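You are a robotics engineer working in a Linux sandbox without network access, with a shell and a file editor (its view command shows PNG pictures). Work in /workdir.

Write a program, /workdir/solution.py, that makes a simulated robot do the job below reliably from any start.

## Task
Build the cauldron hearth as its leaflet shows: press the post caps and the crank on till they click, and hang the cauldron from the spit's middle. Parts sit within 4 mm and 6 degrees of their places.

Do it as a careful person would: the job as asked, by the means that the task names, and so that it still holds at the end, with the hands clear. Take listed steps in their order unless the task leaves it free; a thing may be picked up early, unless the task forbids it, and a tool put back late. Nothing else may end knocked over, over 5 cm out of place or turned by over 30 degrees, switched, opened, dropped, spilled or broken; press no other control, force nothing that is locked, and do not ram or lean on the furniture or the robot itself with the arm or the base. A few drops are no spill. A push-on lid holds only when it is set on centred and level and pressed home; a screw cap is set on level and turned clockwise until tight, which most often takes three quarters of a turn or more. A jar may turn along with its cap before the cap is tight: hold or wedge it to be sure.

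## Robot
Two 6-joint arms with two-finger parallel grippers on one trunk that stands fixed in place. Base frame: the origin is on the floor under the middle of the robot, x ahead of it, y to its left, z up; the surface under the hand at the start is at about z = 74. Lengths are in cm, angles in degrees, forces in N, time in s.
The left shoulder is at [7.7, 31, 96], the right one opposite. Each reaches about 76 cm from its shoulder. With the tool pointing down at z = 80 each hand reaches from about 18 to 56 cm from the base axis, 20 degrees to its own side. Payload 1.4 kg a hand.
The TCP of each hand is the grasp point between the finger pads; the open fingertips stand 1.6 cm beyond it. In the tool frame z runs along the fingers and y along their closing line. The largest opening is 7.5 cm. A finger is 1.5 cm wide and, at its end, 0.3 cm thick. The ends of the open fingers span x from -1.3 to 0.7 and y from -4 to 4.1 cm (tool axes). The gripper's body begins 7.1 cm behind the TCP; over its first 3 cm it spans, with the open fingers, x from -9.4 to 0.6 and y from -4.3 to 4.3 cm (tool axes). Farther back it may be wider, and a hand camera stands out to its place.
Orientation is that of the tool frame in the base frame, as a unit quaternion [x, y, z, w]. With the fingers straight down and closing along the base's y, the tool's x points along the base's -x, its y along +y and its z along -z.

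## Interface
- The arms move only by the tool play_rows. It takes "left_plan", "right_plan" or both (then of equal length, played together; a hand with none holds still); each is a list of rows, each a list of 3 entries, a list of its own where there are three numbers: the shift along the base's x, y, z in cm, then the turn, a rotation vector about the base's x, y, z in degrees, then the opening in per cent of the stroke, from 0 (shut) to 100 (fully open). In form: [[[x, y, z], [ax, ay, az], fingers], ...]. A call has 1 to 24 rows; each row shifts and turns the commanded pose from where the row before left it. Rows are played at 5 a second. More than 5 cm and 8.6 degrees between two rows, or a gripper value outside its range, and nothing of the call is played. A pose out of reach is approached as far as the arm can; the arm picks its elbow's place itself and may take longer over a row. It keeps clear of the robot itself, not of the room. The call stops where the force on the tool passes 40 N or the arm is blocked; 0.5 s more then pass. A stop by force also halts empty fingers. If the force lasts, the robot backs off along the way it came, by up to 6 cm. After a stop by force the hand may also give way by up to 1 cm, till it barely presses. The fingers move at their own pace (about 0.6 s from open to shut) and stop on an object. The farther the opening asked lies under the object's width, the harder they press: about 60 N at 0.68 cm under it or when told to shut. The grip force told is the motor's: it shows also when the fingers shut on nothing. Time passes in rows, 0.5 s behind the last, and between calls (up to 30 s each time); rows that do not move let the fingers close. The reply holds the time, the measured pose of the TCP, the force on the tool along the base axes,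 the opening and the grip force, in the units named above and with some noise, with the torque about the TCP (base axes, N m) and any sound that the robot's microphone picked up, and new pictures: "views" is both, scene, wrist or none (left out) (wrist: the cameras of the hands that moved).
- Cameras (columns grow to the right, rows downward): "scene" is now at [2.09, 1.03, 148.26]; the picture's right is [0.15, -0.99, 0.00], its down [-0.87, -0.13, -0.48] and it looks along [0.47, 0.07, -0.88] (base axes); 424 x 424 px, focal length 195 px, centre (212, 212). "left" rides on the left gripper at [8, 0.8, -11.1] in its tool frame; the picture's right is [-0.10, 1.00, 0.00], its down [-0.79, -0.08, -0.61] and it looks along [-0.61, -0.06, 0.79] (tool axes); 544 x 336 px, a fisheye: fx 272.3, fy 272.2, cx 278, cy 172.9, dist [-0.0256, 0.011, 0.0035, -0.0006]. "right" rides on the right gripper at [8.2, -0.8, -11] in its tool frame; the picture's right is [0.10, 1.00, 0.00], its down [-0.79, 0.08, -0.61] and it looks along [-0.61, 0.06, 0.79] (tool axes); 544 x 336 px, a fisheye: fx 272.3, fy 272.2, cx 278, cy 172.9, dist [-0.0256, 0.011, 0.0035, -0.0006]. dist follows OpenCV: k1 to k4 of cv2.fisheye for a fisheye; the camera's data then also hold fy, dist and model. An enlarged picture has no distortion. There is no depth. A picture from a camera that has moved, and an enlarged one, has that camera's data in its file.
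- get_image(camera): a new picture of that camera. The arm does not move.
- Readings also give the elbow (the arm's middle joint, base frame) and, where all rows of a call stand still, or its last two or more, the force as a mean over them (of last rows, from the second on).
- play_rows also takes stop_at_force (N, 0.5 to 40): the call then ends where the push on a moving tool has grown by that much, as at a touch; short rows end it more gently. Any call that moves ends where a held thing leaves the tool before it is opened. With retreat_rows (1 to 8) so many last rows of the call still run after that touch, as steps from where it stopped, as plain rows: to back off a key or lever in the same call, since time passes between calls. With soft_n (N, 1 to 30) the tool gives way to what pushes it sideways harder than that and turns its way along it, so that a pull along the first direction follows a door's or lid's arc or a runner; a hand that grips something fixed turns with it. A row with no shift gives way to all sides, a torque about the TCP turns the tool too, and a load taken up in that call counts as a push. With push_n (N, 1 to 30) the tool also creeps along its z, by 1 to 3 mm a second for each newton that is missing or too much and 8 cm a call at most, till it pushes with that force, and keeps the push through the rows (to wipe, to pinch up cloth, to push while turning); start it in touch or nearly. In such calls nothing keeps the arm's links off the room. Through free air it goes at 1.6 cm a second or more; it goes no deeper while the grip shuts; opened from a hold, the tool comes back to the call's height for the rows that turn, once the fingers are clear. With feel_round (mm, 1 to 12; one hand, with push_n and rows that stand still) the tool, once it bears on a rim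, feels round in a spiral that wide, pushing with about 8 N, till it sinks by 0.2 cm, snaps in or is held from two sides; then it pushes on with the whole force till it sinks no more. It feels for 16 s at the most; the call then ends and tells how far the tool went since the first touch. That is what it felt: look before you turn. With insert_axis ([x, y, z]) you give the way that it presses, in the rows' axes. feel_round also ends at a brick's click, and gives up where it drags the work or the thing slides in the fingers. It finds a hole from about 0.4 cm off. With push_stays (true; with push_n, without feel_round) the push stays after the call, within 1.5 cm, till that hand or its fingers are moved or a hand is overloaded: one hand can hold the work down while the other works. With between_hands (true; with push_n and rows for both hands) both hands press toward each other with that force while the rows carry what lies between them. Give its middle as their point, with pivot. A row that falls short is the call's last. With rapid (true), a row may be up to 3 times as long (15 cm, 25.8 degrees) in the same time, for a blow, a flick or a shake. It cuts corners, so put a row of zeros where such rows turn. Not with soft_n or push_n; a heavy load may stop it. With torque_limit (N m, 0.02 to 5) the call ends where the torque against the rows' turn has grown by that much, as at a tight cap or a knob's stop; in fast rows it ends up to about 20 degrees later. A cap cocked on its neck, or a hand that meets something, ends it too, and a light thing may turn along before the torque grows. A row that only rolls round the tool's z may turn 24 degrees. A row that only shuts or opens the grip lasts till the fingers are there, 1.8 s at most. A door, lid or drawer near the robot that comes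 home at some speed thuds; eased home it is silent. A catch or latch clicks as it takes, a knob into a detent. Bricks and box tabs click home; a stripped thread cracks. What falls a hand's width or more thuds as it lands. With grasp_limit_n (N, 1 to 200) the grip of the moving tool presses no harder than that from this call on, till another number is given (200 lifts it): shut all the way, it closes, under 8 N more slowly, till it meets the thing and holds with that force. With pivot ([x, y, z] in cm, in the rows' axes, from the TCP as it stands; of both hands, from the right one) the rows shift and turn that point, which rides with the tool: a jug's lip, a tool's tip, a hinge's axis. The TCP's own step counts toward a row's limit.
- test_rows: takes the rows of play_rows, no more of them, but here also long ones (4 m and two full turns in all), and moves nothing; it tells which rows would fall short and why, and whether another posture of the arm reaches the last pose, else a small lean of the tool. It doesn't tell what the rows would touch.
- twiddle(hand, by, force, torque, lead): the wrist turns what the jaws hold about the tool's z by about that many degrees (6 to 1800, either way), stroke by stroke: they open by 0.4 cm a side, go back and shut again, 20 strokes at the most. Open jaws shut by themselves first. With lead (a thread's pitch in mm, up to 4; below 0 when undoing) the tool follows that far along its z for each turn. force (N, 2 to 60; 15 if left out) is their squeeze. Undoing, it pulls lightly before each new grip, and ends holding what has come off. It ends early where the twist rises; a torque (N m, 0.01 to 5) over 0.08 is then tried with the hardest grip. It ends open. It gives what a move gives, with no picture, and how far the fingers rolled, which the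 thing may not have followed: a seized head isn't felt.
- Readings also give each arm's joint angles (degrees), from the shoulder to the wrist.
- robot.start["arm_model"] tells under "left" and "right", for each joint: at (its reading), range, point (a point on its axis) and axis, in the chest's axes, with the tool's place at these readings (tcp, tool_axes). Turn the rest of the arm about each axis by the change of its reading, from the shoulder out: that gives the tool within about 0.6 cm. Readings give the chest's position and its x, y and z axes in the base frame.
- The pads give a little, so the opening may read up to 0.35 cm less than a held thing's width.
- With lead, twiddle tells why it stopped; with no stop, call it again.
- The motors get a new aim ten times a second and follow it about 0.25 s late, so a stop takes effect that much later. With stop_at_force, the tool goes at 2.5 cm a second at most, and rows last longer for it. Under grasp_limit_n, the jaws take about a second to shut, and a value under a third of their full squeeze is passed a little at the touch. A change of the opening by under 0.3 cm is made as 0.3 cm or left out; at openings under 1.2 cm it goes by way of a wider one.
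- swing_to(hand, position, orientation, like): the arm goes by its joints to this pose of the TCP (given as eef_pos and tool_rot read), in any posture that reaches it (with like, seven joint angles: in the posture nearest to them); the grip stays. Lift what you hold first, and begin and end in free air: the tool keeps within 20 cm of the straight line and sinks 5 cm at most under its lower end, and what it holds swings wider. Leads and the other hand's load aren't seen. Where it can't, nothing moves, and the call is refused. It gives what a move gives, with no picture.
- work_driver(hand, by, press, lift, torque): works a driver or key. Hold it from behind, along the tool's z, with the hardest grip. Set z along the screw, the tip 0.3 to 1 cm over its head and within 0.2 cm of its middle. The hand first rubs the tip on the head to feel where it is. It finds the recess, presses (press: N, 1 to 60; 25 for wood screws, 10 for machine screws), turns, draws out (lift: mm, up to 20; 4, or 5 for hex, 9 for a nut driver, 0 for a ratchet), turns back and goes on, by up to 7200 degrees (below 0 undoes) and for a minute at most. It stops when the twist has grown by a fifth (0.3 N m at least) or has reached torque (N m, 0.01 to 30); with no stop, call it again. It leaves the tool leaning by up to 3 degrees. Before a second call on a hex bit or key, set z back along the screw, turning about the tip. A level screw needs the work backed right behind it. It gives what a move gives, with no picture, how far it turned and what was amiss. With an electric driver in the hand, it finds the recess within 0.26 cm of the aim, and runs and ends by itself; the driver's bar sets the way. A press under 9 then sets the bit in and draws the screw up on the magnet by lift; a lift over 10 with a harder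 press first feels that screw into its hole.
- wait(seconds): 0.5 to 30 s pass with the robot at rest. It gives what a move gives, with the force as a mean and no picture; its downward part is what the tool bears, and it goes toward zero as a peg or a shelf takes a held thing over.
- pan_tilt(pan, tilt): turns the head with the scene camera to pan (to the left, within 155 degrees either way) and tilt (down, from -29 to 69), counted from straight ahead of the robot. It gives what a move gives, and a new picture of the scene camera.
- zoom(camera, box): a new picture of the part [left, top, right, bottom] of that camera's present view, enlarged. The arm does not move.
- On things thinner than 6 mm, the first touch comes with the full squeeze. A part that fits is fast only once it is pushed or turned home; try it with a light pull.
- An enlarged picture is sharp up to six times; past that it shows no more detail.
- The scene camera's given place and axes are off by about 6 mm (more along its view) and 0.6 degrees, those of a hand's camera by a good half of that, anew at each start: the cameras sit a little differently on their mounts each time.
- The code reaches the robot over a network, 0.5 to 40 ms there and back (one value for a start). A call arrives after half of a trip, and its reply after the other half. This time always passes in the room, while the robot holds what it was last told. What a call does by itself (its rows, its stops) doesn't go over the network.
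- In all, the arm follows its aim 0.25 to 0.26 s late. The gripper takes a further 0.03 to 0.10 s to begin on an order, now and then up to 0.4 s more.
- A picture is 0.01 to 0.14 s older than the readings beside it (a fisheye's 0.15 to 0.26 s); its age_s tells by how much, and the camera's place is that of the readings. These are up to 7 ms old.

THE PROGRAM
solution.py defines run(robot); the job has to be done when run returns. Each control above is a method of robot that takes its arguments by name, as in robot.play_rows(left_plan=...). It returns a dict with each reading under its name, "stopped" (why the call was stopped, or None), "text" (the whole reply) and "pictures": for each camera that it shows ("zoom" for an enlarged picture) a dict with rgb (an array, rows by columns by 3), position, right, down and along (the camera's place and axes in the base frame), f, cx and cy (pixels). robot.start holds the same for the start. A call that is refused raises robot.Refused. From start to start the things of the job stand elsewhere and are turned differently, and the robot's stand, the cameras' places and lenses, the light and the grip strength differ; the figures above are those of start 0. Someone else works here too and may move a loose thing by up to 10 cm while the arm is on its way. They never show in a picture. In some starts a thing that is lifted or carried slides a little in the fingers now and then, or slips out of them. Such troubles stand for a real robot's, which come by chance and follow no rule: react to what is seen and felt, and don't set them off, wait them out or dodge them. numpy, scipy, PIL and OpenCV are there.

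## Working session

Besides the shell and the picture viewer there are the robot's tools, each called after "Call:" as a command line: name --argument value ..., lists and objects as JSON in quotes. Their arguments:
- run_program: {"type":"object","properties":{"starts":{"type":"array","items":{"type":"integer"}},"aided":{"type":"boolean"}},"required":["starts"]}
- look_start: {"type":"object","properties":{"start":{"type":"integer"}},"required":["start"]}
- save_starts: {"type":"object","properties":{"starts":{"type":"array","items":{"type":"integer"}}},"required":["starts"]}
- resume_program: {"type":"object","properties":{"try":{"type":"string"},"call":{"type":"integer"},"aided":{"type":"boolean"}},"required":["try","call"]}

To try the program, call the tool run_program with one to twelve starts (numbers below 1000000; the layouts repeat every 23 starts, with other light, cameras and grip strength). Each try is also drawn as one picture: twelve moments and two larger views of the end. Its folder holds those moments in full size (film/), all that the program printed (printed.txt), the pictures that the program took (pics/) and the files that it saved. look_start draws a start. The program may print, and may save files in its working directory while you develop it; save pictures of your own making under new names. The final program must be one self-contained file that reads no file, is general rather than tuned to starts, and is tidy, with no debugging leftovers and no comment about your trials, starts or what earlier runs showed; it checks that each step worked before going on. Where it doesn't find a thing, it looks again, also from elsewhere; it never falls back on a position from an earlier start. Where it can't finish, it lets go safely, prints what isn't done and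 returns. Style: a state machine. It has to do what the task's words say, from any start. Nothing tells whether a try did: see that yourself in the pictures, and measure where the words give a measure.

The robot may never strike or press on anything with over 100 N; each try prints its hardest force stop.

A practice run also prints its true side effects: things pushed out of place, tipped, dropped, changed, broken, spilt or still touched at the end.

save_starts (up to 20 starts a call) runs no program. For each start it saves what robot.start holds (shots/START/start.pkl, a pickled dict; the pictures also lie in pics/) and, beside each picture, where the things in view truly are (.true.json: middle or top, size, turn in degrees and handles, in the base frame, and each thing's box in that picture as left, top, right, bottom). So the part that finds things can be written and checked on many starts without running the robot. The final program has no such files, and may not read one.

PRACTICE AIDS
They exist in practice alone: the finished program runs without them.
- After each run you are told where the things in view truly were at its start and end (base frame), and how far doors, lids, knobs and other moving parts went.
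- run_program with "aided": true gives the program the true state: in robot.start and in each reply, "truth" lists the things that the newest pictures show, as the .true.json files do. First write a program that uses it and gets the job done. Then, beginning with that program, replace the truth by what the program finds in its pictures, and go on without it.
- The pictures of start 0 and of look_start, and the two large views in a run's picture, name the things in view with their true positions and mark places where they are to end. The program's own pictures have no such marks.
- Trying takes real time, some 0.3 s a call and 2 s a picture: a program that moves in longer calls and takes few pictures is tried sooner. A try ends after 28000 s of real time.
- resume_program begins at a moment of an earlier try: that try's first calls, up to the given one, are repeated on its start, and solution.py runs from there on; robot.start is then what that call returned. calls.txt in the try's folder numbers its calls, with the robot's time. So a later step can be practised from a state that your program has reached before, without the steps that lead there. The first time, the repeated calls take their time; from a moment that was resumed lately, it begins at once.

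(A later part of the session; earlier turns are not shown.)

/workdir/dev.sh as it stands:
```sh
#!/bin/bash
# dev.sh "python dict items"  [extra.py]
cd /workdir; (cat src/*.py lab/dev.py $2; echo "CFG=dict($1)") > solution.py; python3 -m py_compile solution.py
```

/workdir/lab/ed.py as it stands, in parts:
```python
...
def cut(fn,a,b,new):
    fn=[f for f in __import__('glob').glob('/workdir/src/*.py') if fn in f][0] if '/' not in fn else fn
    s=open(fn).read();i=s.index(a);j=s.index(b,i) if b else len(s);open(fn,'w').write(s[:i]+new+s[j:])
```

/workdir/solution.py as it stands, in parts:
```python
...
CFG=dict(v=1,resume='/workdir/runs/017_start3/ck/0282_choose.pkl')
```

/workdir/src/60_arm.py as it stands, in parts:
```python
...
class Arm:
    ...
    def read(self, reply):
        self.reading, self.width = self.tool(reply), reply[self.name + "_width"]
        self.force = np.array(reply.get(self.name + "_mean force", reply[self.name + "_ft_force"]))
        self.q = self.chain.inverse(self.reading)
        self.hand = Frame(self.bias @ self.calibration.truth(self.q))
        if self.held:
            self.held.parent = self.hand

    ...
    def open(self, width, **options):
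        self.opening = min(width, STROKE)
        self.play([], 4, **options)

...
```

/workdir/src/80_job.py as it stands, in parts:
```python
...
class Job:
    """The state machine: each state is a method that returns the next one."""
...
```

```bash
cd /workdir; cat src/50_space.py src/55_grips.py src/68_plan.py src/70_search.py
```

```text
# ---------------------------------------------------------------- keeping clear

# The robot's base and chest, each as the x and z that it reaches to.
BODY, SHOULDER_RADIUS = ((16.8, 86.3), (7.3, 100.3)), 7.3
SPHERE = directions(20)


def ball_dots(centres, radii):
    return (centres[:, None] + radii[:, None, None] * SPHERE).reshape(-1, 3)


def clearance(tree, centres, radii, limit):
    """How far the nearest ball of each row keeps from the tree's points, up to a limit."""
    room = np.full(len(centres), limit, float)
    for group in (radii < 0.8, radii >= 0.8):
        if group.any() and len(centres):
            distance = tree.query(centres[:, group], distance_upper_bound=limit + radii[group].max())[0]
            room = np.minimum(room, (distance - radii[group]).min(1))
    return room


class Space:
    """The room that the table, the things on it, the robot's body and the other arm leave to one arm."""

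    def __init__(self, arm, but=(), alone=False, floor=0.0):
        self.arm, self.world, self.floor = arm, arm.world, floor
        dots = [carry(b.T, b.shape.dots) for b in arm.world.things() if b not in but and b is not arm.held]
        self.tree = cKDTree(np.vstack(dots if alone else dots + [arm.other.dots()]))

    def room(self, T, q, opening, limit, load=None):
        """Clearance of the hand, the forearm and a load (points in the tool frame) in a stack of postures."""
        links, sizes = arm_balls(self.arm.chain, q)
        centres, radii = np.concatenate([hand_centres(T, opening), links], 1), np.r_[BALLS[:, 3], sizes]
        x, y, z = np.moveaxis(centres[:, :-3], -1, 0)
        foot = self.arm.chain.foot
        body = np.sqrt((x - foot[0]) ** 2 + (y - foot[1]) ** 2 + np.maximum(z - foot[2], 0) ** 2) - SHOULDER_RADIUS
        for front, top in BODY:
            body = np.minimum(body, np.hypot(np.maximum(x - front, 0), np.maximum(z - top, 0)))
        free = (body > radii[:-3]).all(1)
        if load is not None:
            centres, radii = np.concatenate([centres, carry(T, load)], 1), np.r_[radii, np.full(len(load), 0.1)]
        room = np.where(free, (centres[..., 2] - self.world.level(centres) - radii).min(1) - self.floor, -9)
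        live = room > -0.3
        room[live] = np.minimum(room[live], clearance(self.tree, centres[live], radii, limit))
        return np.minimum(room, limit)

    def cost(self, T, opening, need, load=None):
        """What speaks against each of a stack of hand poses; infinite if out of reach or tighter than need."""
        q = self.arm.calibration.posture(T)
        spare = leeway(q)
        live = spare > 2
        opening = np.broadcast_to(opening, len(T))
        room = self.room(T[live], q[live], opening[live], need + 1.2, load) - need
        cost = np.full(len(T), np.inf)
        cost[live] = np.where(room < 0, np.inf, 4 * np.exp(-np.abs(room) / 0.3) + 4 * np.exp(-spare[live] / 7))
        return cost

    def screened(self, eyes, point, skip):
        """Whether something stands in the line from each eye to a point, its last few centimetres aside."""
        to = eyes - point
        steps = np.linspace(skip, np.linalg.norm(to, axis=1), 16).T
        return clearance(self.tree, point + unit(to)[:, None] * steps[..., None], np.zeros(16), 0.9) < 0.8

    def route(self, goal, margin):
        """Postures, one for each row, that lead from the present one to the goal; None if there are none."""
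        arm, calibration, rng = self.arm, self.arm.calibration, self.world.rng
        load, opening = arm.load(), arm.width
        ends = np.array([arm.q, goal])
        places = calibration.truth(ends)
        tight = self.room(places, ends, opening, margin, load)

        def spare(q):
            T = calibration.truth(q)
            away = np.linalg.norm(T[:, None, :3, 3] - places[:, :3, 3], axis=2)
            room = self.room(T, q, opening, margin + 1.5, load)
            return room - np.minimum((tight - 0.1 - 0.2 * np.abs(tight) + 0.15 * away).min(1), margin), room, T

        def leg(a, b):
            return np.linspace(a, b, int(np.abs(b - a).max() / 1.2) + 3)

        nodes = ends
        if spare(leg(*ends))[0].min() < 0:
            T = calibration.truth(np.linspace(*ends, 5))
            moves = [(back, up, pull) for back in (0, 3, 7) for up in (0, 4, 9, 16, 23) for pull in (0, 8)]
            vias = [shift(-pull, 0, up) @ U @ shift(0, 0, -back) for U in T for back, up, pull in moves]
            vias += [nudge(vias[i], rng.normal(0, (5, 5, 4, 0.4, 0.4, 0.4))) for i in rng.integers(len(vias), size=60)]
            q = calibration.posture(np.array(vias))
            q = q[leeway(q) > 1]
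            q = q[np.abs(q[:, None] - ends).max(2).min(1) > 1]
            nodes = np.vstack([ends, q[spare(q)[0] > 0.2]])
        marks = np.c_[nodes / 4, calibration.truth(nodes)[:, :3, 3]]
        length, tried = np.linalg.norm(marks[:, None] - marks, axis=2) + 2, set()
        while len(tried) < 500:
            before = dijkstra(length, indices=1, return_predecessors=True)[1]
            if before[0] < 0:
                return None
            path = [0]
            while path[-1] != 1:
                path.append(before[path[-1]])
            for a, b in zip(path, path[1:]):
                if (a, b) not in tried:
                    tried.add((a, b))
                    if spare(leg(nodes[a], nodes[b]))[0].min() < 0:
                        length[a, b] = length[b, a] = 0
                        length[[a, b]] *= 1.02
                        length[:, [a, b]] *= 1.02
                        break
            else:
                return np.vstack([self.pace(q, *spare(q)[1:]) for q in map(leg, nodes[path], nodes[path[1:]])])
        return None

    @staticmethod
    def pace(q, room, T):
        """Thin a straight leg out to rows, the shorter the less room there is; it ends with a row at rest."""
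        shifts = np.linalg.norm(np.diff(T[:, :3, 3], axis=0), axis=1)
        turns = np.degrees(Rotation.from_matrix(T[1:, :3, :3] @ T[:-1, :3, :3].swapaxes(1, 2)).magnitude())
        turns = np.maximum(turns, np.abs(np.diff(q, axis=0)).max(1))
        time = np.r_[0, np.cumsum(np.maximum(shifts, turns / 2) / np.clip(room[1:], 1.0, 3.2))]
        at = np.interp(np.linspace(0, time[-1], int(time[-1]) + 2), time, np.linspace(0, 1, len(q)))
        return q[0] + np.outer(np.r_[at[1:], 1], q[-1] - q[0])


# ---------------------------------------------------------------- choosing grips

# How much wider than a part the fingers stand to take it and to let it go.
TAKE_SLACK, LEAVE_SLACK = 1.4, 0.7
PASSING_COST = 10.0


class Grips:
    """Ways to hold a part: for each the tool's pose in the part's frame, once for every twin of the part."""

    def __init__(self, kind, poses, widths, drawbacks):
        self.kind, self.widths, self.drawbacks = kind, widths, drawbacks
        self.poses = pose(kind.twins) @ poses[:, None]
        self.tree = cKDTree(kind.shape.dots)
        self.stand_offs = np.full(len(poses), 3.0)
        near = np.arange(len(poses))
        while len(near):
            T = poses[near] @ pose(p=np.outer(self.stand_offs[near], -EZ))
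            near = near[np.minimum(self.room(T, widths[near] + TAKE_SLACK), self.room(T, widths[near] / 2)) < 1.2]
            self.stand_offs[near] += 1.5

    def room(self, T, opening):
        return clearance(self.tree, hand_centres(T, opening), BALLS[:, 3], 1.3)

    def workable(self):
        """Those in which the hand meets the part with its pads only, and can be drawn off it."""
        keep = np.flatnonzero(self.stand_offs < 11)
        for back in (0, 0.7, 1.5, 3, 5):
            keep = keep[self.room(self.poses[keep, 0] @ shift(0, 0, -back), self.widths[keep] + 0.5) > 0.15]
        return Grips(self.kind, self.poses[keep, 0], self.widths[keep], self.drawbacks[keep])

    def costs(self, space, course, slack, watch=None):
        """What speaks against each grip on a part that rests at the first pose of a course and is carried along it.

        watch is a point that the camera should see well, the way that the part goes there, and the part's pose."""
        count = self.poses.shape[1]
        poses = self.poses.reshape(-1, 4, 4)
        widths, stand_offs = np.repeat(self.widths, count), np.repeat(self.stand_offs, count)
        stages = [(course[0], 0, slack, 0.05), (course[0], 1, slack, 0.7), (course[0], 0.5, slack, 0.2),
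                  (course[0], 0.2, slack, 0.1)] + [(T, 0, 0, 0.05) for T in course[1:]]
        cost, live = np.zeros(len(poses)), np.arange(len(poses))
        for T, back, extra, need in stages:
            hands = T @ poses[live] @ pose(p=np.outer(back * stand_offs[live], -EZ))
            cost[live] = np.maximum(cost[live], space.cost(hands, widths[live] + extra, need))
            live = live[np.isfinite(cost[live])]
        if watch is not None and len(live):
            point, way, T = watch
            cameras = T @ poses[live] @ space.arm.calibration.mount
            x, y, z = carry(inverse(cameras), point).T
            slant = np.degrees(np.arccos(unit(point - cameras[:, :3, 3]) @ way))
            cost[live] += np.minimum(((slant - 52) / 20) ** 2, 4) + np.linalg.norm([x, y, z], axis=0) / 8
            cost[live] += 6 * ((np.abs(y) > 0.52 * z) | (np.abs(x) > z))
            cost[live] += 3 * space.screened(cameras[:, :3, 3], point, 3.0)
        return cost.reshape(-1, count)

    def hand(self, k, twin=0):
        """Points on the hand that has this grip, in the part's frame."""
        return ball_dots(hand_centres(self.poses[k, twin][None], self.widths[k] + LEAVE_SLACK)[0], BALLS[:, 3])


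class Handover:
    """The best way to pass a part from one hand to the other in the air; its cost is infinite if there is none.

    Each side comes as an arm, its grips, and what each of them costs before or after the passing."""

    def __init__(self, giver, gives, give_costs, taker, takes, take_costs):
        self.cost, self.giver, self.taker, self.takes = np.inf, giver, taker, takes
        rng, pairs = giver.world.rng, []
        best_gives, best_takes = ([k for k in np.argsort(c)[:n] if np.isfinite(c[k])]
                                  for c, n in ((give_costs, 24), (take_costs, 40)))
        if not best_gives or not best_takes:
            return
        twins = np.arange(0, takes.poses.shape[1], 1 + takes.kind.round)
        b, twin = (m.ravel() for m in np.meshgrid(best_takes, twins))
        for a in best_gives:
            tree, room = cKDTree(gives.hand(a)), np.full(len(b), 1.2)
            away = gives.poses[a, 0, :3, 2]
            for back, gone, slack in ((0, 0, TAKE_SLACK), (0, 0, 0), (1.5, 0, TAKE_SLACK), (4, 0, TAKE_SLACK),
                                      (0, 1.5, 0), (0, 4, 0)):
                live = room > 0.3
                T = shift(gone * away) @ takes.poses[b[live], twin[live]] @ shift(0, 0, -back)
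                centres = hand_centres(T, takes.widths[b[live]] + slack)
                room[live] = np.minimum(room[live], clearance(tree, centres, BALLS[:, 3], 1.2))
            cost = give_costs[a] + take_costs[b] + 10 * np.exp(-np.abs(room) / 0.4)
            pairs += [(cost[i], a, b[i], twin[i]) for i in np.flatnonzero(room > 0.3)]
        spaces = [Space(arm, alone=True) for arm in (giver, taker)]
        offers = pose(np.array([aim(giver.side * rng.uniform(-130, 30), rng.uniform(-10, 100), rng.uniform(-70, 70))
                                for _ in range(2500)]), rng.uniform((28, -12, 88), (44, 12, 106), (2500, 3)))
        offer_costs = spaces[0].cost(offers, STROKE, 3.0) + spaces[0].cost(offers @ shift(0, 0, -6), STROKE, 2.0)
        offers, offer_costs = offers[np.isfinite(offer_costs)], offer_costs[np.isfinite(offer_costs)]
        for cost, a, k, twin in sorted(pairs)[:400]:
            if cost + 1 > self.cost:
                break
            parts = offers @ inverse(gives.poses[a, 0])
            grasps = parts @ takes.poses[k, twin]
            ease = offer_costs + 4 * np.exp(-leeway(taker.chain.inverse(grasps)) / 7)
            for i in np.argsort(ease)[:4]:
                if ease[i] < 8 and cost + ease[i] < self.cost:
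                    ease[i] += self.crowding(spaces[1], offers[i], grasps[i], parts[i], takes.stand_offs[k])
                    if cost + ease[i] < self.cost:
                        self.cost, self.give, self.offer, self.take = cost + ease[i], a, offers[i], (k, twin)

    def crowding(self, space, offer, grasp, part, stand_off):
        """What speaks against the taker's pose, given the table and the giver's arm."""
        shape = self.takes.kind.shape
        hands = np.array([grasp, grasp @ shift(0, 0, -stand_off - 1)])
        cost = space.cost(hands, STROKE, 2.5, carry(inverse(grasp) @ part, shape.dots[::20])).max()
        if np.isinf(cost):
            return cost
        (ours, sizes), (theirs, _) = (arm_balls(arm.chain, arm.calibration.posture(T[None]))
                                      for arm, T in ((self.taker, grasp), (self.giver, offer)))
        for links, other_links, T in ((ours, theirs, offer), (theirs, ours, grasp)):
            tree = cKDTree(ball_dots(np.r_[other_links[0], hand_centres(T[None], STROKE)[0]], np.r_[sizes, BALLS[:, 3]]))
            cost += np.inf if clearance(tree, links, sizes, 3.0)[0] < 2.5 else 0
        return cost


def plan_pick(arms, part, seat, barred):
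    """The arm, the grip and its twin with which a part is best taken to its seat; None if there are none.

    barred are the hand poses, in the part's frame, that have been tried in vain."""
    grips, lift = part.kind.grips, [shift(0, 0, h) @ part.T for h in (0, 1.5, 3)]
    picks, places, best = {}, {}, (np.inf, None)
    for arm in arms:
        space = Space(arm, [part], alone=True)
        picks[arm] = grips.costs(space, lift, TAKE_SLACK) + grips.drawbacks[:, None]
        for T in barred:
            picks[arm] += 4 * (np.abs(part.T @ grips.poses - T).max((2, 3)) < 0.6)
        places[arm] = seat.costs(grips, space)[0]
        total = picks[arm].min(1) + places[arm]
        best = min(best, (total.min(), (arm, total.argmin())), key=lambda b: b[0])
    for arm in arms:
        if picks[arm].min() + places[arm.other].min() + PASSING_COST < best[0]:
            passing = Handover(arm, grips, picks[arm].min(1), arm.other, grips, places[arm.other] + grips.drawbacks)
            if passing.cost + PASSING_COST < best[0]:
                best = (passing.cost + PASSING_COST, (arm, passing.give))
    if best[1] is None:
        return None
    arm, k = best[1]
    return arm, k, picks[arm][k].argmin()


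# ---------------------------------------------------------------- finding the parts

class Finder:
    """Finds the slab and the parts with the head's camera, and makes sure of each with a hand's."""

    def __init__(self, robot, world, arms):
        self.robot, self.world, self.arms = robot, world, arms
        self.head = self.camera = None

    def overview(self):
        """The table as the head sees it, put together from six enlarged pictures."""
        for arm in self.arms:
            arm.park()
        if self.head is None:
            self.head = self.robot.pan_tilt(pan=0, tilt=58)["pictures"]["scene"]
            self.camera = Frame(camera_pose(self.head))
        x, y, z = carry(inverse(camera_pose(self.head)), (46, 6, SLAB_TOP))
        side = np.shape(self.head["rgb"])[0] // 4
        middle = np.array([self.head["cx"], self.head["cy"]]) + self.head["f"] * np.array([x, y]) / z
        left, top = (int(v) for v in np.clip(middle - (1.5 * side, side), 0, (side, 2 * side)))
        tiles = [[self.robot.zoom(camera="scene", box=[u, v, u + side, v + side])["pictures"]["zoom"]
                  for u in range(left, left + 3 * side, side)] for v in (top, top + side)]
        picture = dict(tiles[0][0], rgb=np.vstack([np.hstack([tile["rgb"] for tile in row]) for row in tiles]))
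        return View("scene", picture, self.camera, [s for arm in self.arms for s in arm.screens(1.0)])

    def survey(self):
        """Find the slab and the leaflet, and have a first guess at each loose part."""
        view = self.overview()
        if not self.world.find_slab(view):
            return False
        self.world.colours(view)
        self.world.find_leaflet(view)
        for part in self.world.parts:
            if not part.found:
                guesses = self.guesses(part, view)
                if guesses and guesses[0][0] > 1.2:
                    part.T, part.found = guesses[0][1], True
        return True

    def guesses(self, part, view):
        """Poses at which one view may show a part, with their worth; the best first."""
        colours, guesses = self.world.colours(view, part), []
        for spot in self.world.spots(part, colours)[:5]:
            agreement, edge_support = self.world.locate(part, [colours], spot)
            if agreement > 0.1 and edge_support > 0.3:
                guesses.append((agreement + 2 * edge_support, part.T))
                if agreement > 0.5 and edge_support > 0.7:
                    break
        return sorted(guesses, key=lambda g: -g[0])

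    def peer(self, point, radius, distance, part, before=()):
        """A view of a point from a free hand, from another side than the views before it."""
        best = (np.inf, None, None)
        for arm in self.arms:
            if not arm.held and not (before and before[0].source != arm.name):
                T, eyes, cost = arm.viewpoints(point, distance + np.array([0, 4, 9, 15]), 2.0, [part])
                rays = unit(eyes - point)
                cost += ((np.degrees(np.arcsin(rays[:, 2])) - 52) / 20) ** 2 + 4 * (rays[:, 2] < 0.45)
                for view in before:
                    cost += 8 * np.maximum(rays @ unit(view.camera.T[:3, 3] - point) - 0.5, 0)
                cost += np.linalg.norm(point[:2] - arm.chain.foot[:2]) / 15
                best = min(best, (cost.min(), arm, T[cost.argmin()]), key=lambda b: b[0])
        _, arm, T = best
        if arm is None:
            raise Setback("no hand can look there")
        if not arm.other.held:
            arm.other.park()
        arm.travel(T)
        return arm.look(point, radius)

    def inspect(self, part):
        """Look at the place of a part from two sides and settle how it lies; tells whether it is there."""
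        spot, guess, views = part.middle, part.T, []
        for _ in range(2):
            views.append(self.peer(spot, part.shape.radius + 2.5, 17 + part.shape.radius, part, views))
        agreement, edge_support = self.world.locate(part, [self.world.colours(v, part) for v in views], spot, [guess])
        part.found = part.sure = edge_support > 0.35 and agreement + 2 * edge_support > 1.2
        return part.found

    def sweep(self):
        """Views of the whole table from the hands, beginning with what the head can't see."""
        points = carry(self.world.slab.T, [(x, y, BOARD_Z) for x in (12, -1, -14) for y in range(-40, 41, 16)])
        around = points[:, None] + circle(4, 1.0, 8)
        unseen = self.overview().hidden(around.reshape(-1, 3), self.world.things()).reshape(len(points), -1).sum(1)
        for point in points[np.argsort(-unseen, kind="stable")]:
            views = []
            for _ in range(2):
                views.append(self.peer(point, 12, 27, None, views))
                yield views[-1]

    def find(self, part):
        """Make sure of a part's pose, wherever it has got to; tells whether that worked."""
        if part.found and self.inspect(part):
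            return True
        tried = []
        for view in chain([self.overview()], self.sweep()):
            for worth, part.T in self.guesses(part, view)[:3]:
                if worth > 1.1 and all(np.linalg.norm(part.middle - p) > 1.5 for p in tried):
                    tried.append(part.middle)
                    part.found = True
                    if self.inspect(part):
                        return True
        return False
```

```bash
cd /workdir; cat lab/dev.py lab/ed.py lab/s.py lab/d.py; cat src/20_vision.py
```

```text
# ================= development wrapper (not part of the final program)
import pickle,time,os,traceback,sys
from PIL import Image
np.set_printoptions(precision=2,suppress=True,linewidth=190)
NAME={'flame':'flame light','ring':'fire ring','toadstool':'little toadstool','pumpkin':'little pumpkin','cap':'post cap','cauldron':'hook cauldron','log':'fire log','post':'forked post','spit':'spit bar','big gear':'big spit gear','little gear':'little spit gear','crank':'spit crank'}
class D: n=0;arm=None;truth={};log=[];job=None;pics=0;verbose=1;t0=time.time();state='';ctx='';maps=0
def say(*a,v=1):
    line=' '.join(' '.join(('%.2f'%x if isinstance(x,float) else str(x)) for x in a).replace('[ ','[').replace(' ]',']').split())
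    open('full.txt','a').write('%d %s\n'%(D.n,line))
    if v<=D.verbose: print(D.n,line)
class Proxy:
    def __init__(s,r): s._r=r;s.start=r.start;s.Refused=r.Refused
    def __getattr__(s,name):
        def f(**kw):
            r=getattr(s._r,name)(**kw);D.n+=1
            if 'truth' in r: D.truth=r['truth']
            if name=='play_rows':
                extra=[l for l in r['text'].split('\n') if not l.startswith(('left','right','chest','head','time','truth'))]
                if extra: say('  >',' | '.join(extra)[:260],v=2)
            return r
        return f
def true_of(part):
    t=[t for t in D.truth if t['name']==NAME[part.kind.name]]
    return min(t,key=lambda t:np.linalg.norm(t['centre']-part.middle)) if t else None
def vs_truth(part):
    t=true_of(part)
    if not t: return ''
    w=D.job.world;tilt=angle(part.T[:3,2],EZ)
    e=part.middle+D.off-t['centre'];a=D.job.arm if part.parent is not w.slab else D.arm;r=part.middle-(a.hand.T@a.calibration.mount)[:3,3] if a else EZ
    return 'e %s tilt %.1f/%s ray %.1f%%'%(e,tilt,t['tilt'],100*(e@r)/(r@r))
D.off=np.zeros(3)
def draw(view,edges,size=400):
    k=size/max(view.rgb.shape[:2]);im=cv2.resize((255*(view.rgb/255.)**.8).astype(np.uint8),None,fx=k,fy=k,interpolation=cv2.INTER_AREA)
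    for e in edges:
        if e.view is view and len(e):
            good=np.abs(e.miss())<1.5 if hasattr(e,'found') else np.ones(len(e),bool)
            for p,g in zip(e.pixels[::2],good[::2]): cv2.circle(im,tuple(np.round(((p+.5)*k-.5)*16).astype(int)),12,(0,255,255) if g else (255,0,255),-1,cv2.LINE_AA,4)
    cv2.putText(im,'%d %s'%(D.n,D.state),(4,14),0,.45,(255,255,0));return im
def snap(views,bodies):
    os.makedirs('dbg',exist_ok=True)
    for i,v in enumerate(views):
        E=[Edges(v,b,D.job.world.things()) for b in bodies]
        for e in E:
            if len(e): e.measure(3)
        Image.fromarray(draw(v,E)).save('dbg/%04d_%d.jpg'%(D.n,i),quality=88)
def wrap(cls,name):
    def deco(f):
        old=getattr(cls,name);setattr(cls,name,lambda s,*a,**k:f(old,s,*a,**k))
    return deco
@wrap(Arm,'refine')
def _(old,s,views,parts,*a,**k):
    D.arm=s;h,l=s.hand.T.copy(),[p.local.copy() for p in parts];r=old(s,views,parts,*a,**k);snap(views,[s.world.slab]+parts)
    x=twist(parts[0].local,l[0]);j=D.job
    say('  see',parts[0].kind.name,np.array(r),'h %.2f'%gap(s.hand.T,h)[0],'p %.2f %.1f'%gap(parts[0].local,l[0]),vs_truth(parts[0]),v=2);return r
@wrap(Arm,'read')
def _(old,s,r):
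    old(s,r);j=D.job
    D.log.append((D.n,s.name,D.state,s.q,s.command,s.force,np.array(r[s.name+'_torque']),s.width))
    if j and j.part is not None and s.held is j.part and D.state in('insert','push','release','hang'):
        T=j.part.kind.nearest(j.seat.T,j.part.T);x=twist(j.part.T@shift(j.seat.tip),T@shift(j.seat.tip))
        say('   at',x[:3],np.degrees(x[3:]).round(1),'F',s.force.round(1),'w',s.width,v=3)
@wrap(Calibration,'learn')
def _(old,s,q,c,cov):
    x=twist(c,s.truth(q)@s.mount);old(s,q,c,cov);say('  cal',q.round(),x[:3],np.degrees(x[3:]),v=3)
def dump(name,obj):
    class P(pickle.Pickler):
        def persistent_id(s,o):
            if isinstance(o,Proxy): return ('robot',)
            if isinstance(o,Kind): return ('kind',o.name)
            for k in D.job.world.kinds.values():
                if o is k.shape: return ('shape',k.name)
            if isinstance(o,type) and o.__name__ in globals() and globals()[o.__name__] is o and o.__module__==Frame.__module__: return ('class',o.__name__)
    with open(name,'wb') as f: P(f).dump(obj)
def load(name,robot,K):
    class U(pickle.Unpickler):
        def persistent_load(s,i): return robot if i[0]=='robot' else K[i[1]] if i[0]=='kind' else K[i[1]].shape if i[0]=='shape' else globals()[i[1]]
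    return U(open(name,'rb')).load()
@wrap(Finder,'inspect')
def _(old,s,part):
    D.keep=[];r=old(s,part);say('inspect',part.kind.name,r,np.array(D.last),part.middle.round(1),vs_truth(part),v=1 if not r else 2);return r
@wrap(World,'locate')
def _(old,s,part,maps,spot,*a,**k):
    r=D.last=old(s,part,maps,spot,*a,**k)
    if len(maps)>1:
        snap([m.view for m in maps],[part]);os.makedirs('loc',exist_ok=True);V=[]
        for m in maps: v=View.__new__(View);v.__dict__=dict(m.view.__dict__,tone=None);V.append(v)
        dump('loc/%04d.pkl'%D.n,(s,part,V,spot,true_of(part),D.off))
    else: say('  guess',part.kind.name,np.array(r),part.middle.round(1),v=3)
    return r
_plan=plan_pick
def plan_pick(arms,part,seat,barred):
    r=_plan(arms,part,seat,barred)
    if r: a,k,t=r;G=part.kind.grips;say('plan',part.kind.name,a.name,'w',G.widths[k],'pad',carry(G.poses[k,0],(0,0,.9)).round(1),'z',(part.T@G.poses[k,t])[:3,2].round(1),'off',G.stand_offs[k],v=2)
    return r
def run(robot):
    px=Proxy(robot);D.verbose=CFG.get('v',1)
    if CFG.get('resume'):
        job,name,D.n,D.off=load(CFG['resume'],px,make_kinds());state=getattr(job,CFG.get('state',name))
        fresh=make_seats(job.world)
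        for a,b in zip(job.seats,fresh):
            b.part,b.turn=a.part,a.turn
            if a.part: a.part.seat=b
            if job.seat is a: job.seat=b
        job.seats=fresh
        for o,f in zip([job]+job.arms,[Job(px)]+Job(px).arms):
            for k,v in f.__dict__.items(): o.__dict__.setdefault(k,v)
        for a in job.arms: a.goal=a.q
    else: job=Job(px);state=job.survey
    D.job=job;os.makedirs('ck',exist_ok=True)
    if 'only' in CFG: job.seats=[s for i,s in enumerate(job.seats) if i in CFG['only']]
    if 'prep' in CFG: state=CFG['prep'](job,state) or state
    def traced(state):
        def f():
            D.state=state.__name__;t=time.time()
            if D.state in CFG.get('stop',()): return None
            if D.state in('choose','inspect','carry','insert','hang','push','recover'): dump('ck/%04d_%s.pkl'%(D.n,D.state),(job,D.state,D.n,D.off))
            nxt=state()
            if D.state=='survey' and D.truth:
                t0=[t for t in D.truth if t['name']=='spit crank']
                if t0: D.off=np.r_[np.array(t0[0]['centre'][:2])+(1.1,21)-job.world.slab.T[:2,3],0]
            if D.state=='check':
                x=twist(job.part.T,job.part.kind.nearest(job.seat.T,job.part.T));say('placed',job.part.kind.name,x[:3],np.degrees(x[3:]).round(1),vs_truth(job.part),'%ds'%(time.time()-D.t0))
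            else: say('-',D.state,'%.0fs'%(time.time()-t),v=2)
            return traced(nxt) if nxt else None
        return f
    old=Job.recover;Job.recover=lambda s:traced(old.__get__(s))()
    try: job.run(traced(state))
    except Exception: print(traceback.format_exc()[-1200:])
    pickle.dump(D.log,open('log.pkl','wb'));say('end','%ds'%(time.time()-D.t0))
def sub(fn,a,b,c=1):
    fn=[f for f in __import__('glob').glob('/workdir/src/*.py') if fn in f][0] if '/' not in fn else fn
    s=open(fn).read();assert a in s,(fn,a);open(fn,'w').write(s.replace(a,b,c))
def cut(fn,a,b,new):
    fn=[f for f in __import__('glob').glob('/workdir/src/*.py') if fn in f][0] if '/' not in fn else fn
    s=open(fn).read();i=s.index(a);j=s.index(b,i) if b else len(s);open(fn,'w').write(s[:i]+new+s[j:])
import sys
exec(open('/workdir/lab/v.py').read())
r=sys.argv[1];fs=[]
for n in sys.argv[3:]: fs+=sorted(glob.glob(f'{r}/dbg/{int(n):04d}_*.jpg'))
sheet([np.array(Image.open(f)) for f in fs],'/tmp/o.png',int(sys.argv[2]))
exec(open('/workdir/lab/v.py').read())
import os;os.chdir('/tmp')
_src=open('/workdir/lab/dev.py').read()
exec(_src[:_src.index('def wrap(')].replace('def draw(','def ddraw(').replace('(draw(v,E))','(ddraw(v,E))'))
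exec(_src[_src.index('def load(name'):_src.index("@wrap(Finder,'inspect')")])
K=make_kinds()
def retone(V):
    for v in V: v.tone=np.log(cv2.GaussianBlur(v.rgb.astype(np.float32),(0,0),0.8)+14)@TINTS.T
    return V
def over(views,bodies,world,size=400):
    out=[]
    for v in views:
        E=[Edges(v,b,world.things()) for b in bodies]
        for e in E:
            if len(e): e.measure(3)
        out.append(ddraw(v,E,size))
    return out
import json
def mosaic(run,first=0):
    F=sorted(glob.glob(run+'/pics/*zoom.png'),key=lambda f:int(f.split('/')[-1].split('_')[0]))[first:first+6]
    c=json.load(open(F[0][:-3]+'json'));I=[np.array(Image.open(f).convert('RGB')) for f in F]
    c['rgb']=np.vstack([np.hstack(I[:3]),np.hstack(I[3:])]);return View('scene',c,Frame(camera_pose(c)))
def truth0(layout): return json.load(open(f'/workdir/shots/{layout}/pics/000_scene.true.json'))['things']
# ---------------------------------------------------------------- fitting shapes to pictures

# Log colour is split into brightness and two tints; tints count more, as shadows leave them alone.
TINTS = np.array([[1 / 3, 1 / 3, 1 / 3], [1.6, -1.6, 0], [0, 1.3, -1.3]], np.float32)


class View:
    """An enlarged (pinhole) picture, the frame of its camera and the pieces of the robot that may show in it."""

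    def __init__(self, source, picture, camera, screens=()):
        self.source, self.camera, self.screens = source, camera, list(screens)
        self.balance = self.doubt = None
        self.rgb = np.asarray(picture["rgb"])
        self.f = picture["f"]
        self.centre = np.array([picture["cx"], picture["cy"]]) - 0.5
        self.size = np.array(self.rgb.shape[1::-1])
        smooth = cv2.GaussianBlur(self.rgb.astype(np.float32), (0, 0), 0.8)
        self.tone = np.log(smooth + 14) @ TINTS.T

    def project(self, points):
        d = carry(inverse(self.camera.T), points)
        return self.centre + self.f * d[..., :2] / np.maximum(d[..., 2:], 0.5)

    def rays(self, pixels):
        d = np.c_[(np.atleast_2d(pixels) - self.centre) / self.f, np.ones(len(np.atleast_2d(pixels)))]
        return unit(d @ self.camera.T[:3, :3].T)

    def at_height(self, pixels, z):
        eye, d = self.camera.T[:3, 3], self.rays(pixels)
        return eye + d * ((z - eye[2]) / d[:, 2])[:, None]

    def holds(self, pixels, border=0):
        return np.all((pixels >= border) & (pixels <= self.size - 1 - border), axis=-1)

    def sample(self, pixels, image=None):
        grid = pixels.reshape(len(pixels), -1, 2).astype(np.float32)
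        out = cv2.remap(self.tone if image is None else image, grid, None, cv2.INTER_LINEAR,
                        borderMode=cv2.BORDER_REPLICATE)
        return out.reshape(pixels.shape[:-1] + out.shape[2:])

    def hidden(self, points, bodies):
        hit = np.zeros(len(points), bool)
        eye = self.camera.T[:3, 3]
        length = np.linalg.norm(points - eye, axis=1)
        rays = (points - eye) / length[:, None]
        for body in bodies + self.screens:
            T, reach = body.T, body.shape.radius + body.margin
            to = carry(T, body.shape.centre) - eye
            along = rays @ to
            near = np.flatnonzero(~hit & (to @ to - along ** 2 < reach ** 2) & (along - reach < length))
            if len(near):
                back = inverse(T)
                hit[near] = body.shape.blocks(carry(back, eye), carry(back, points[near]), body.margin)
        return hit


class Edges:
    """Points on the edges of a body that a view should show."""

    def __init__(self, view, body, others, most=260):
        self.view, self.body = view, body
        shape, T = body.shape, body.T
        e = shape.edges
        eye = carry(inverse(T), view.camera.T[:3, 3])
        facing = (unit(eye - e[:, 0])[:, None] * e[:, 2:]).sum(2)
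        contour = (facing[:, 0] > 0) != (facing[:, 1] > 0)
        drawn = shape.sharp | (shape.kind != OUTLINE)
        chosen = np.flatnonzero(contour | (drawn & (facing.min(1) > 0.15)))
        ends = view.project(carry(T, e[chosen, :2]))
        length = np.linalg.norm(ends[:, 1] - ends[:, 0], axis=1)
        length *= view.holds(ends, -60).any(1) & (length < 900)
        total = np.cumsum(length)
        self.step = max(3.0, length.sum() / most)
        at = np.arange(self.step / 2, length.sum(), self.step)
        k = np.minimum(np.searchsorted(total, at), len(total) - 1)
        part = ((total[k] - at) / length[k])[:, None]
        index = chosen[k]
        points = e[index, 0] * part + e[index, 1] * (1 - part)
        sight = unit(points - eye)
        outward = unit(e[index, 2] + e[index, 3])
        across = unit(np.cross(sight, e[index, 1] - e[index, 0]))
        across *= np.where(contour[index] & ((across * outward).sum(1) < 0), -1, 1)[:, None]
        smooth = contour[index] & ~shape.sharp[index]
        across[smooth] = unit(outward - sight * (outward * sight).sum(1, keepdims=True))[smooth]
        world = carry(T, points)
        keep = view.holds(view.project(world), 3)
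        self.framed = int(keep.sum())
        keep[keep] = ~shape.blocks(eye, points[keep])
        self.own = int(keep.sum())
        keep[keep] = ~view.hidden(world[keep], [b for b in others if b is not body])
        self.points, self.across = points[keep], across[keep]
        self.kind, self.contour = shape.kind[index][keep], contour[index][keep]
        self.place()

    def __len__(self):
        return len(self.points)

    def place(self):
        """Project the points and the directions across their edges."""
        T = self.body.T
        self.world = carry(T, self.points)
        self.pixels = self.view.project(self.world)
        along = np.cross(self.across @ T[:3, :3].T, unit(self.world - self.view.camera.T[:3, 3]))
        self.tangent = unit(self.view.project(self.world + 0.01 * along) - self.pixels)
        normal = self.tangent[:, ::-1] * [1, -1]
        outward = self.view.project(self.world + 0.01 * self.across @ T[:3, :3].T) - self.pixels
        self.normal = normal * np.sign((normal * outward).sum(1, keepdims=True))

    def response(self, pixels, reach):
        """How much the picture looks like each point's edge, pixel by pixel across it."""
        steps = np.arange(-reach - 4, reach + 5)[None, :, None, None]
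        side = np.array([-1.5, 0, 1.5])[None, None, :, None]
        grid = pixels[:, None, None] + steps * self.normal[:, None, None] + side * self.tangent[:, None, None]
        tone = self.view.sample(grid).mean(2)
        out = np.linalg.norm(tone[:, 5:-3] - tone[:, 3:-5], axis=2)
        joint = self.kind == JOINT
        if joint.any():
            grey = tone[joint, :, 0]
            middle = (grey[:, 3:-5] + 2 * grey[:, 4:-4] + grey[:, 5:-3]) / 4
            sides = (grey[:, :-8] + grey[:, 1:-7] + grey[:, 7:-1] + grey[:, 8:]) / 4
            out[joint] = 1.5 * np.maximum(sides - middle, 0)
        return out

    def measure(self, reach):
        """Pick for each point the likeliest edge within reach; note where and how clear it is."""
        r = self.response(self.pixels, reach + 1)
        mid = r[:, 1:-1]
        peak = (mid >= r[:, :-2]) & (mid > r[:, 2:])
        steps = np.arange(-reach, reach + 1)
        worth = peak * mid / (mid + 0.2) * np.exp(-0.5 * (steps / (0.6 * reach)) ** 2)
        k = worth.argmax(1)
        i = np.arange(len(k))
        a, b, c = r[i, k], r[i, k + 1], r[i, k + 2]
        offset = steps[k] + np.clip(0.5 * (a - c) / np.minimum(a - 2 * b + c, -1e-6), -0.5, 0.5)
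        self.found = self.pixels + offset[:, None] * self.normal
        self.clear = np.clip((b - 0.035) / 0.09, 0, 1) * (worth[i, k] > 0)
        self.weight = self.clear * worth[i, k] / (worth.sum(1) + 1e-6) * np.where(
            self.contour | (self.kind != OUTLINE), 1.0, 0.4)

    def miss(self):
        return ((self.pixels - self.found) * self.normal).sum(1)

    def pull(self):
        """How each point's miss grows as the point moves in the room."""
        C = self.view.camera.T
        d = carry(inverse(C), self.world)
        n = self.normal
        g = np.c_[n, -(n * d[:, :2]).sum(1) / d[:, 2]] * (self.view.f / d[:, 2:])
        return g @ C[:3, :3].T

    def support(self):
        """The share of the outline, rims and joints that lies on an edge of the picture."""
        main = self.contour | (self.kind != OUTLINE)
        if main.sum() < 4:
            return 0.0
        distance = np.linalg.norm(self.world.mean(0) - self.view.camera.T[:3, 3])
        within = max(1.3, 0.035 * self.view.f / distance)
        return float((self.clear * np.exp(-0.5 * (self.miss() / within) ** 2))[main].mean())


def support(edges):
    """The support of one body in several views, each counted by how much of it shows there."""
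    return float(np.average([e.support() for e in edges], weights=[len(e) + 1e-6 for e in edges]))


class Free:
    """A frame that a fit may move, with the covariance (in its parent's axes) that it has beforehand."""

    def __init__(self, frame, covariance):
        self.frame, self.mean, self.covariance = frame, frame.local.copy(), covariance
        self.axes = np.kron(np.eye(2), np.eye(3) if frame.parent is None else frame.parent.T[:3, :3])
        self.prior = np.linalg.inv(self.axes @ covariance @ self.axes.T)

    def centre(self):
        return self.mean if self.frame.parent is None else self.frame.parent.T @ self.mean

    def reset(self):
        self.frame.local = self.mean.copy()


def fit(sights, free, others, reaches=(10, 7, 5, 3, 3), most=260):
    """Move the free frames till the bodies' edges lie on those of the pictures.

    sights are (view, body) pairs; others are the bodies that may stand in front.
    Returns the edges of each sight; each Free gets the covariance that is left."""
    size = 6 * len(free)
    edges = []
    for reach in reaches:
        edges = [Edges(view, body, others, most) for view, body in sights]
        seen = [e for e in edges if len(e)]
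        for e in seen:
            e.measure(reach)
        for _ in range(3 if free else 0):
            H, b = np.zeros((size, size)), np.zeros(size)
            for i, v in enumerate(free):
                s = slice(6 * i, 6 * i + 6)
                H[s, s] = v.prior
                b[s] = v.prior @ twist(v.frame.T, v.centre())
            for e in seen:
                miss, pull = e.miss(), e.pull()
                J = np.zeros((len(e), size))
                for i, v in enumerate(free):
                    sign = int(e.body.rides_on(v.frame)) - int(e.view.camera.rides_on(v.frame))
                    if sign:
                        J[:, 6 * i:6 * i + 6] = sign * np.c_[pull, np.cross(e.world - v.frame.T[:3, 3], pull)]
                noise = 0.5 + 0.25 * reach
                w = e.weight / (1 + (miss / (0.2 + 0.3 * reach)) ** 2) ** 2 / noise ** 2 * min(1, e.step / 8)
                H += (J.T * w) @ J
                b += J.T @ (w * miss)
            C = np.linalg.inv(H)
            x = -C @ b
            for i, v in enumerate(free):
                s = slice(6 * i, 6 * i + 6)
                v.frame.T, v.covariance = nudge(v.frame.T, x[s]), v.axes.T @ C[s, s] @ v.axes
            for e in seen:
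                e.place()
    return edges


def best_shift(edges, reach, doubt=None):
    """The shift (pixels) within reach that lays all these edges of one view on the picture's."""
    edges = [e for e in edges if len(e)]
    if not edges:
        return np.zeros(2)
    view = edges[0].view
    scale = max(1, int(np.ceil(reach / 9)))
    tone = cv2.GaussianBlur(view.tone, (0, 0), 0.6 * scale)
    du = cv2.Sobel(tone, -1, 1, 0, ksize=1) * scale
    dv = cv2.Sobel(tone, -1, 0, 1, ksize=1) * scale
    steps = np.arange(-9, 10) * scale
    shifts = np.stack(np.meshgrid(steps, steps), -1).reshape(-1, 2)
    score = np.zeros(len(shifts))
    for e in edges:
        use = e.kind != JOINT
        if use.any():
            grid, n = e.pixels[use, None] + shifts, e.normal[use, None, None]
            a, b = view.sample(grid, du), view.sample(grid, dv)
            across = np.linalg.norm(a * n[..., 0] + b * n[..., 1], axis=2)
            along = np.linalg.norm(a * n[..., 1] - b * n[..., 0], axis=2)
            r = np.maximum(across - along, 0)
            score += e.step * (r / (r + 0.15)).sum(0)
    score *= np.exp(-0.5 * (shifts ** 2).sum(1) / (doubt or 2.0 * reach) ** 2)
    return shifts[score.argmax()].astype(float)


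def take_shift(edges, pixels, free):
    """Move one free frame, as its prior likes best, so that these edges shift by so many pixels."""
    e = max(edges, key=len)
    if not len(e):
        return
    C = e.view.camera.T
    point = e.world.mean(0)
    d = carry(inverse(C), point)
    g = np.c_[np.eye(2), -d[:2] / d[2]] * e.view.f / d[2] @ C[:3, :3].T
    J = np.c_[g, np.cross(point - free.frame.T[:3, 3], g)] * (1 if e.body.rides_on(free.frame) else -1)
    P = np.linalg.inv(free.prior)
    free.frame.T = nudge(free.frame.T, P @ J.T @ np.linalg.solve(J @ P @ J.T + np.eye(2), pixels))
```

```bash
cd /workdir; python3 - <<'E'
exec(open('lab/ed.py').read())
cut('/workdir/lab/dev.py',"        for o,f in zip([job]+job.arms","    else: job=Job(px)","        for k,v in CFG.get('set',{}).items(): job.__dict__.setdefault(k,v)\n")
E
./dev.sh "v=1" && echo ok
```

```text
ok
```

Call:
run_program --starts '[3]' --aided true

```text
start 3: the program ran to its end; ended at 747 s after 441 calls; force stops 0; side effects: none; picture: runs/023_start3/film.png
truly, at the start (base frame, cm): flame light middle [54.4, 20.9, 76.8], turned -25.0 degrees; fire ring middle [29.8, 44.9, 75.6], turned 95.0 degrees; forked post middle [51.1, 42.0, 83.0], turned -90.0 degrees; forked post middle [51.1, 36.2, 83.0], turned 0.0 degrees; spit bar middle [39.8, -18.0, 76.5], turned -90.0 degrees; big spit gear middle [50.3, -11.9, 77.4], turned 180.0 degrees; little spit gear middle [50.3, -6.4, 76.6], turned 180.0 degrees; hook cauldron middle [29.7, 29.2, 79.9], turned -87.0 degrees; fire log middle [29.5, 21.5, 75.6], turned 178.0 degrees; fire log middle [29.5, 12.0, 75.6], turned 178.0 degrees; fire log middle [29.5, 2.5, 75.6], turned 178.0 degrees; little pumpkin middle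 [30.4, -9.9, 77.2], turned -91.0 degrees; little toadstool middle [39.1, -14.2, 77.4], turned 7.0 degrees; post cap middle [54.6, 49.5, 75.1], turned 95.0 degrees; post cap middle [54.7, 37.6, 76.0], turned 114.0 degrees; spit crank middle [42.2, -9.0, 75.7], turned 0.0 degrees
truly, at the end (base frame, cm): flame light middle [46.0, 12.0, 78.4], turned -41.0 degrees; fire ring middle [46.0, 11.9, 77.8], turned 60.0 degrees; forked post middle [45.8, 4.5, 83.6], turned -90.0 degrees; forked post middle [46.2, 19.1, 83.6], turned -90.0 degrees; spit bar middle [46.8, 12.3, 85.5], turned 16.0 degrees; big spit gear middle [50.3, -11.9, 77.4], turned 180.0 degrees; little spit gear middle [50.3, -6.4, 76.6], turned 180.0 degrees; hook cauldron middle [29.7, 29.2, 79.9], turned -88.0 degrees; fire log middle [39.6, 18.6, 77.8], turned 157.0 degrees; fire log middle [38.1, 18.5, 77.8], turned 151.0 degrees; fire log middle [38.9, 18.5, 78.9], turned -92.0 degrees; little pumpkin middle [38.9, 3.0, 77.8], turned -67.0 degrees; little toadstool middle [38.5, 9.0, 78.0], turned -102.0 degrees; post cap middle [54.6, 49.5, 75.1], turned 95.0 degrees; post cap middle [54.7, 37.6, 76.0], turned 114.0 degrees; spit crank middle [42.2, -9.0, 75.7], turned 0.0 degrees
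57 inspect cap False [-0.23 0.19] [47.2 -41.5 75.] e [-7.05 -78.51 -1.04] tilt 133.1/0 ray -104.1%
68 inspect cap False [-0.28 0.3] [47.1 -41.5 75.] e [-7.12 -78.52 -0.97] tilt 134.3/0 ray -97.2%
78 inspect toadstool False [-0.99 0.06] [38.8 -14.9 77.4] e [2.92 -4.56 1.37] tilt 1.0/76 ray 137.1%
146 placed flame [-0.14 0.06 0.02] [0.1 -0.2 -0.] e [-0.14 0.05 0.12] tilt 0.2/0 ray -1.1% 152s
178 placed ring [-0.01 -0.06 0. ] [-0. -0.1 0.] e [-0.01 0.04 -0.01] tilt 0.1/0 ray 0.1% 181s
208 placed log [-0.25 0.03 -0.17] [-1.3 0. -0.2] e [-0.02 -0.11 -0.17] tilt 91.3/90 ray 1.2% 207s
238 placed log [-0.09 0.02 0.08] [-0.7 0. -0.5] e [-0.08 0.08 0.08] tilt 90.7/90 ray -0.7% 230s
265 placed log [0.01 0.04 -0.03] [-0. 0. -0.3] e [-0.08 0.1 0.08] tilt 90.0/90 ray -0.7% 256s
301 placed toadstool [0.03 0.09 0.04] [-0.1 0.1 0.] e [0.02 0.1 0.04] tilt 0.1/0 ray 0.4% 290s
336 placed pumpkin [0.23 -0.24 -0.13] [-1. -0.8 0.] e [0.17 -0.19 -0.08] tilt 1.3/0 ray 1.4% 322s
369 placed post [0.01 -0.2 -0.03] [2.6 -0.2 -0.4] e [0. -0.56 -0.04] tilt 2.6/0 ray 3.1% 359s
401 placed post [0.4 -0. 0.01] [0. 4.6 0.5] e [1.02 -0.02 -0.01] tilt 4.6/0 ray 5.5% 398s
setback: the spit isn't where it was
441 end 439s
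```

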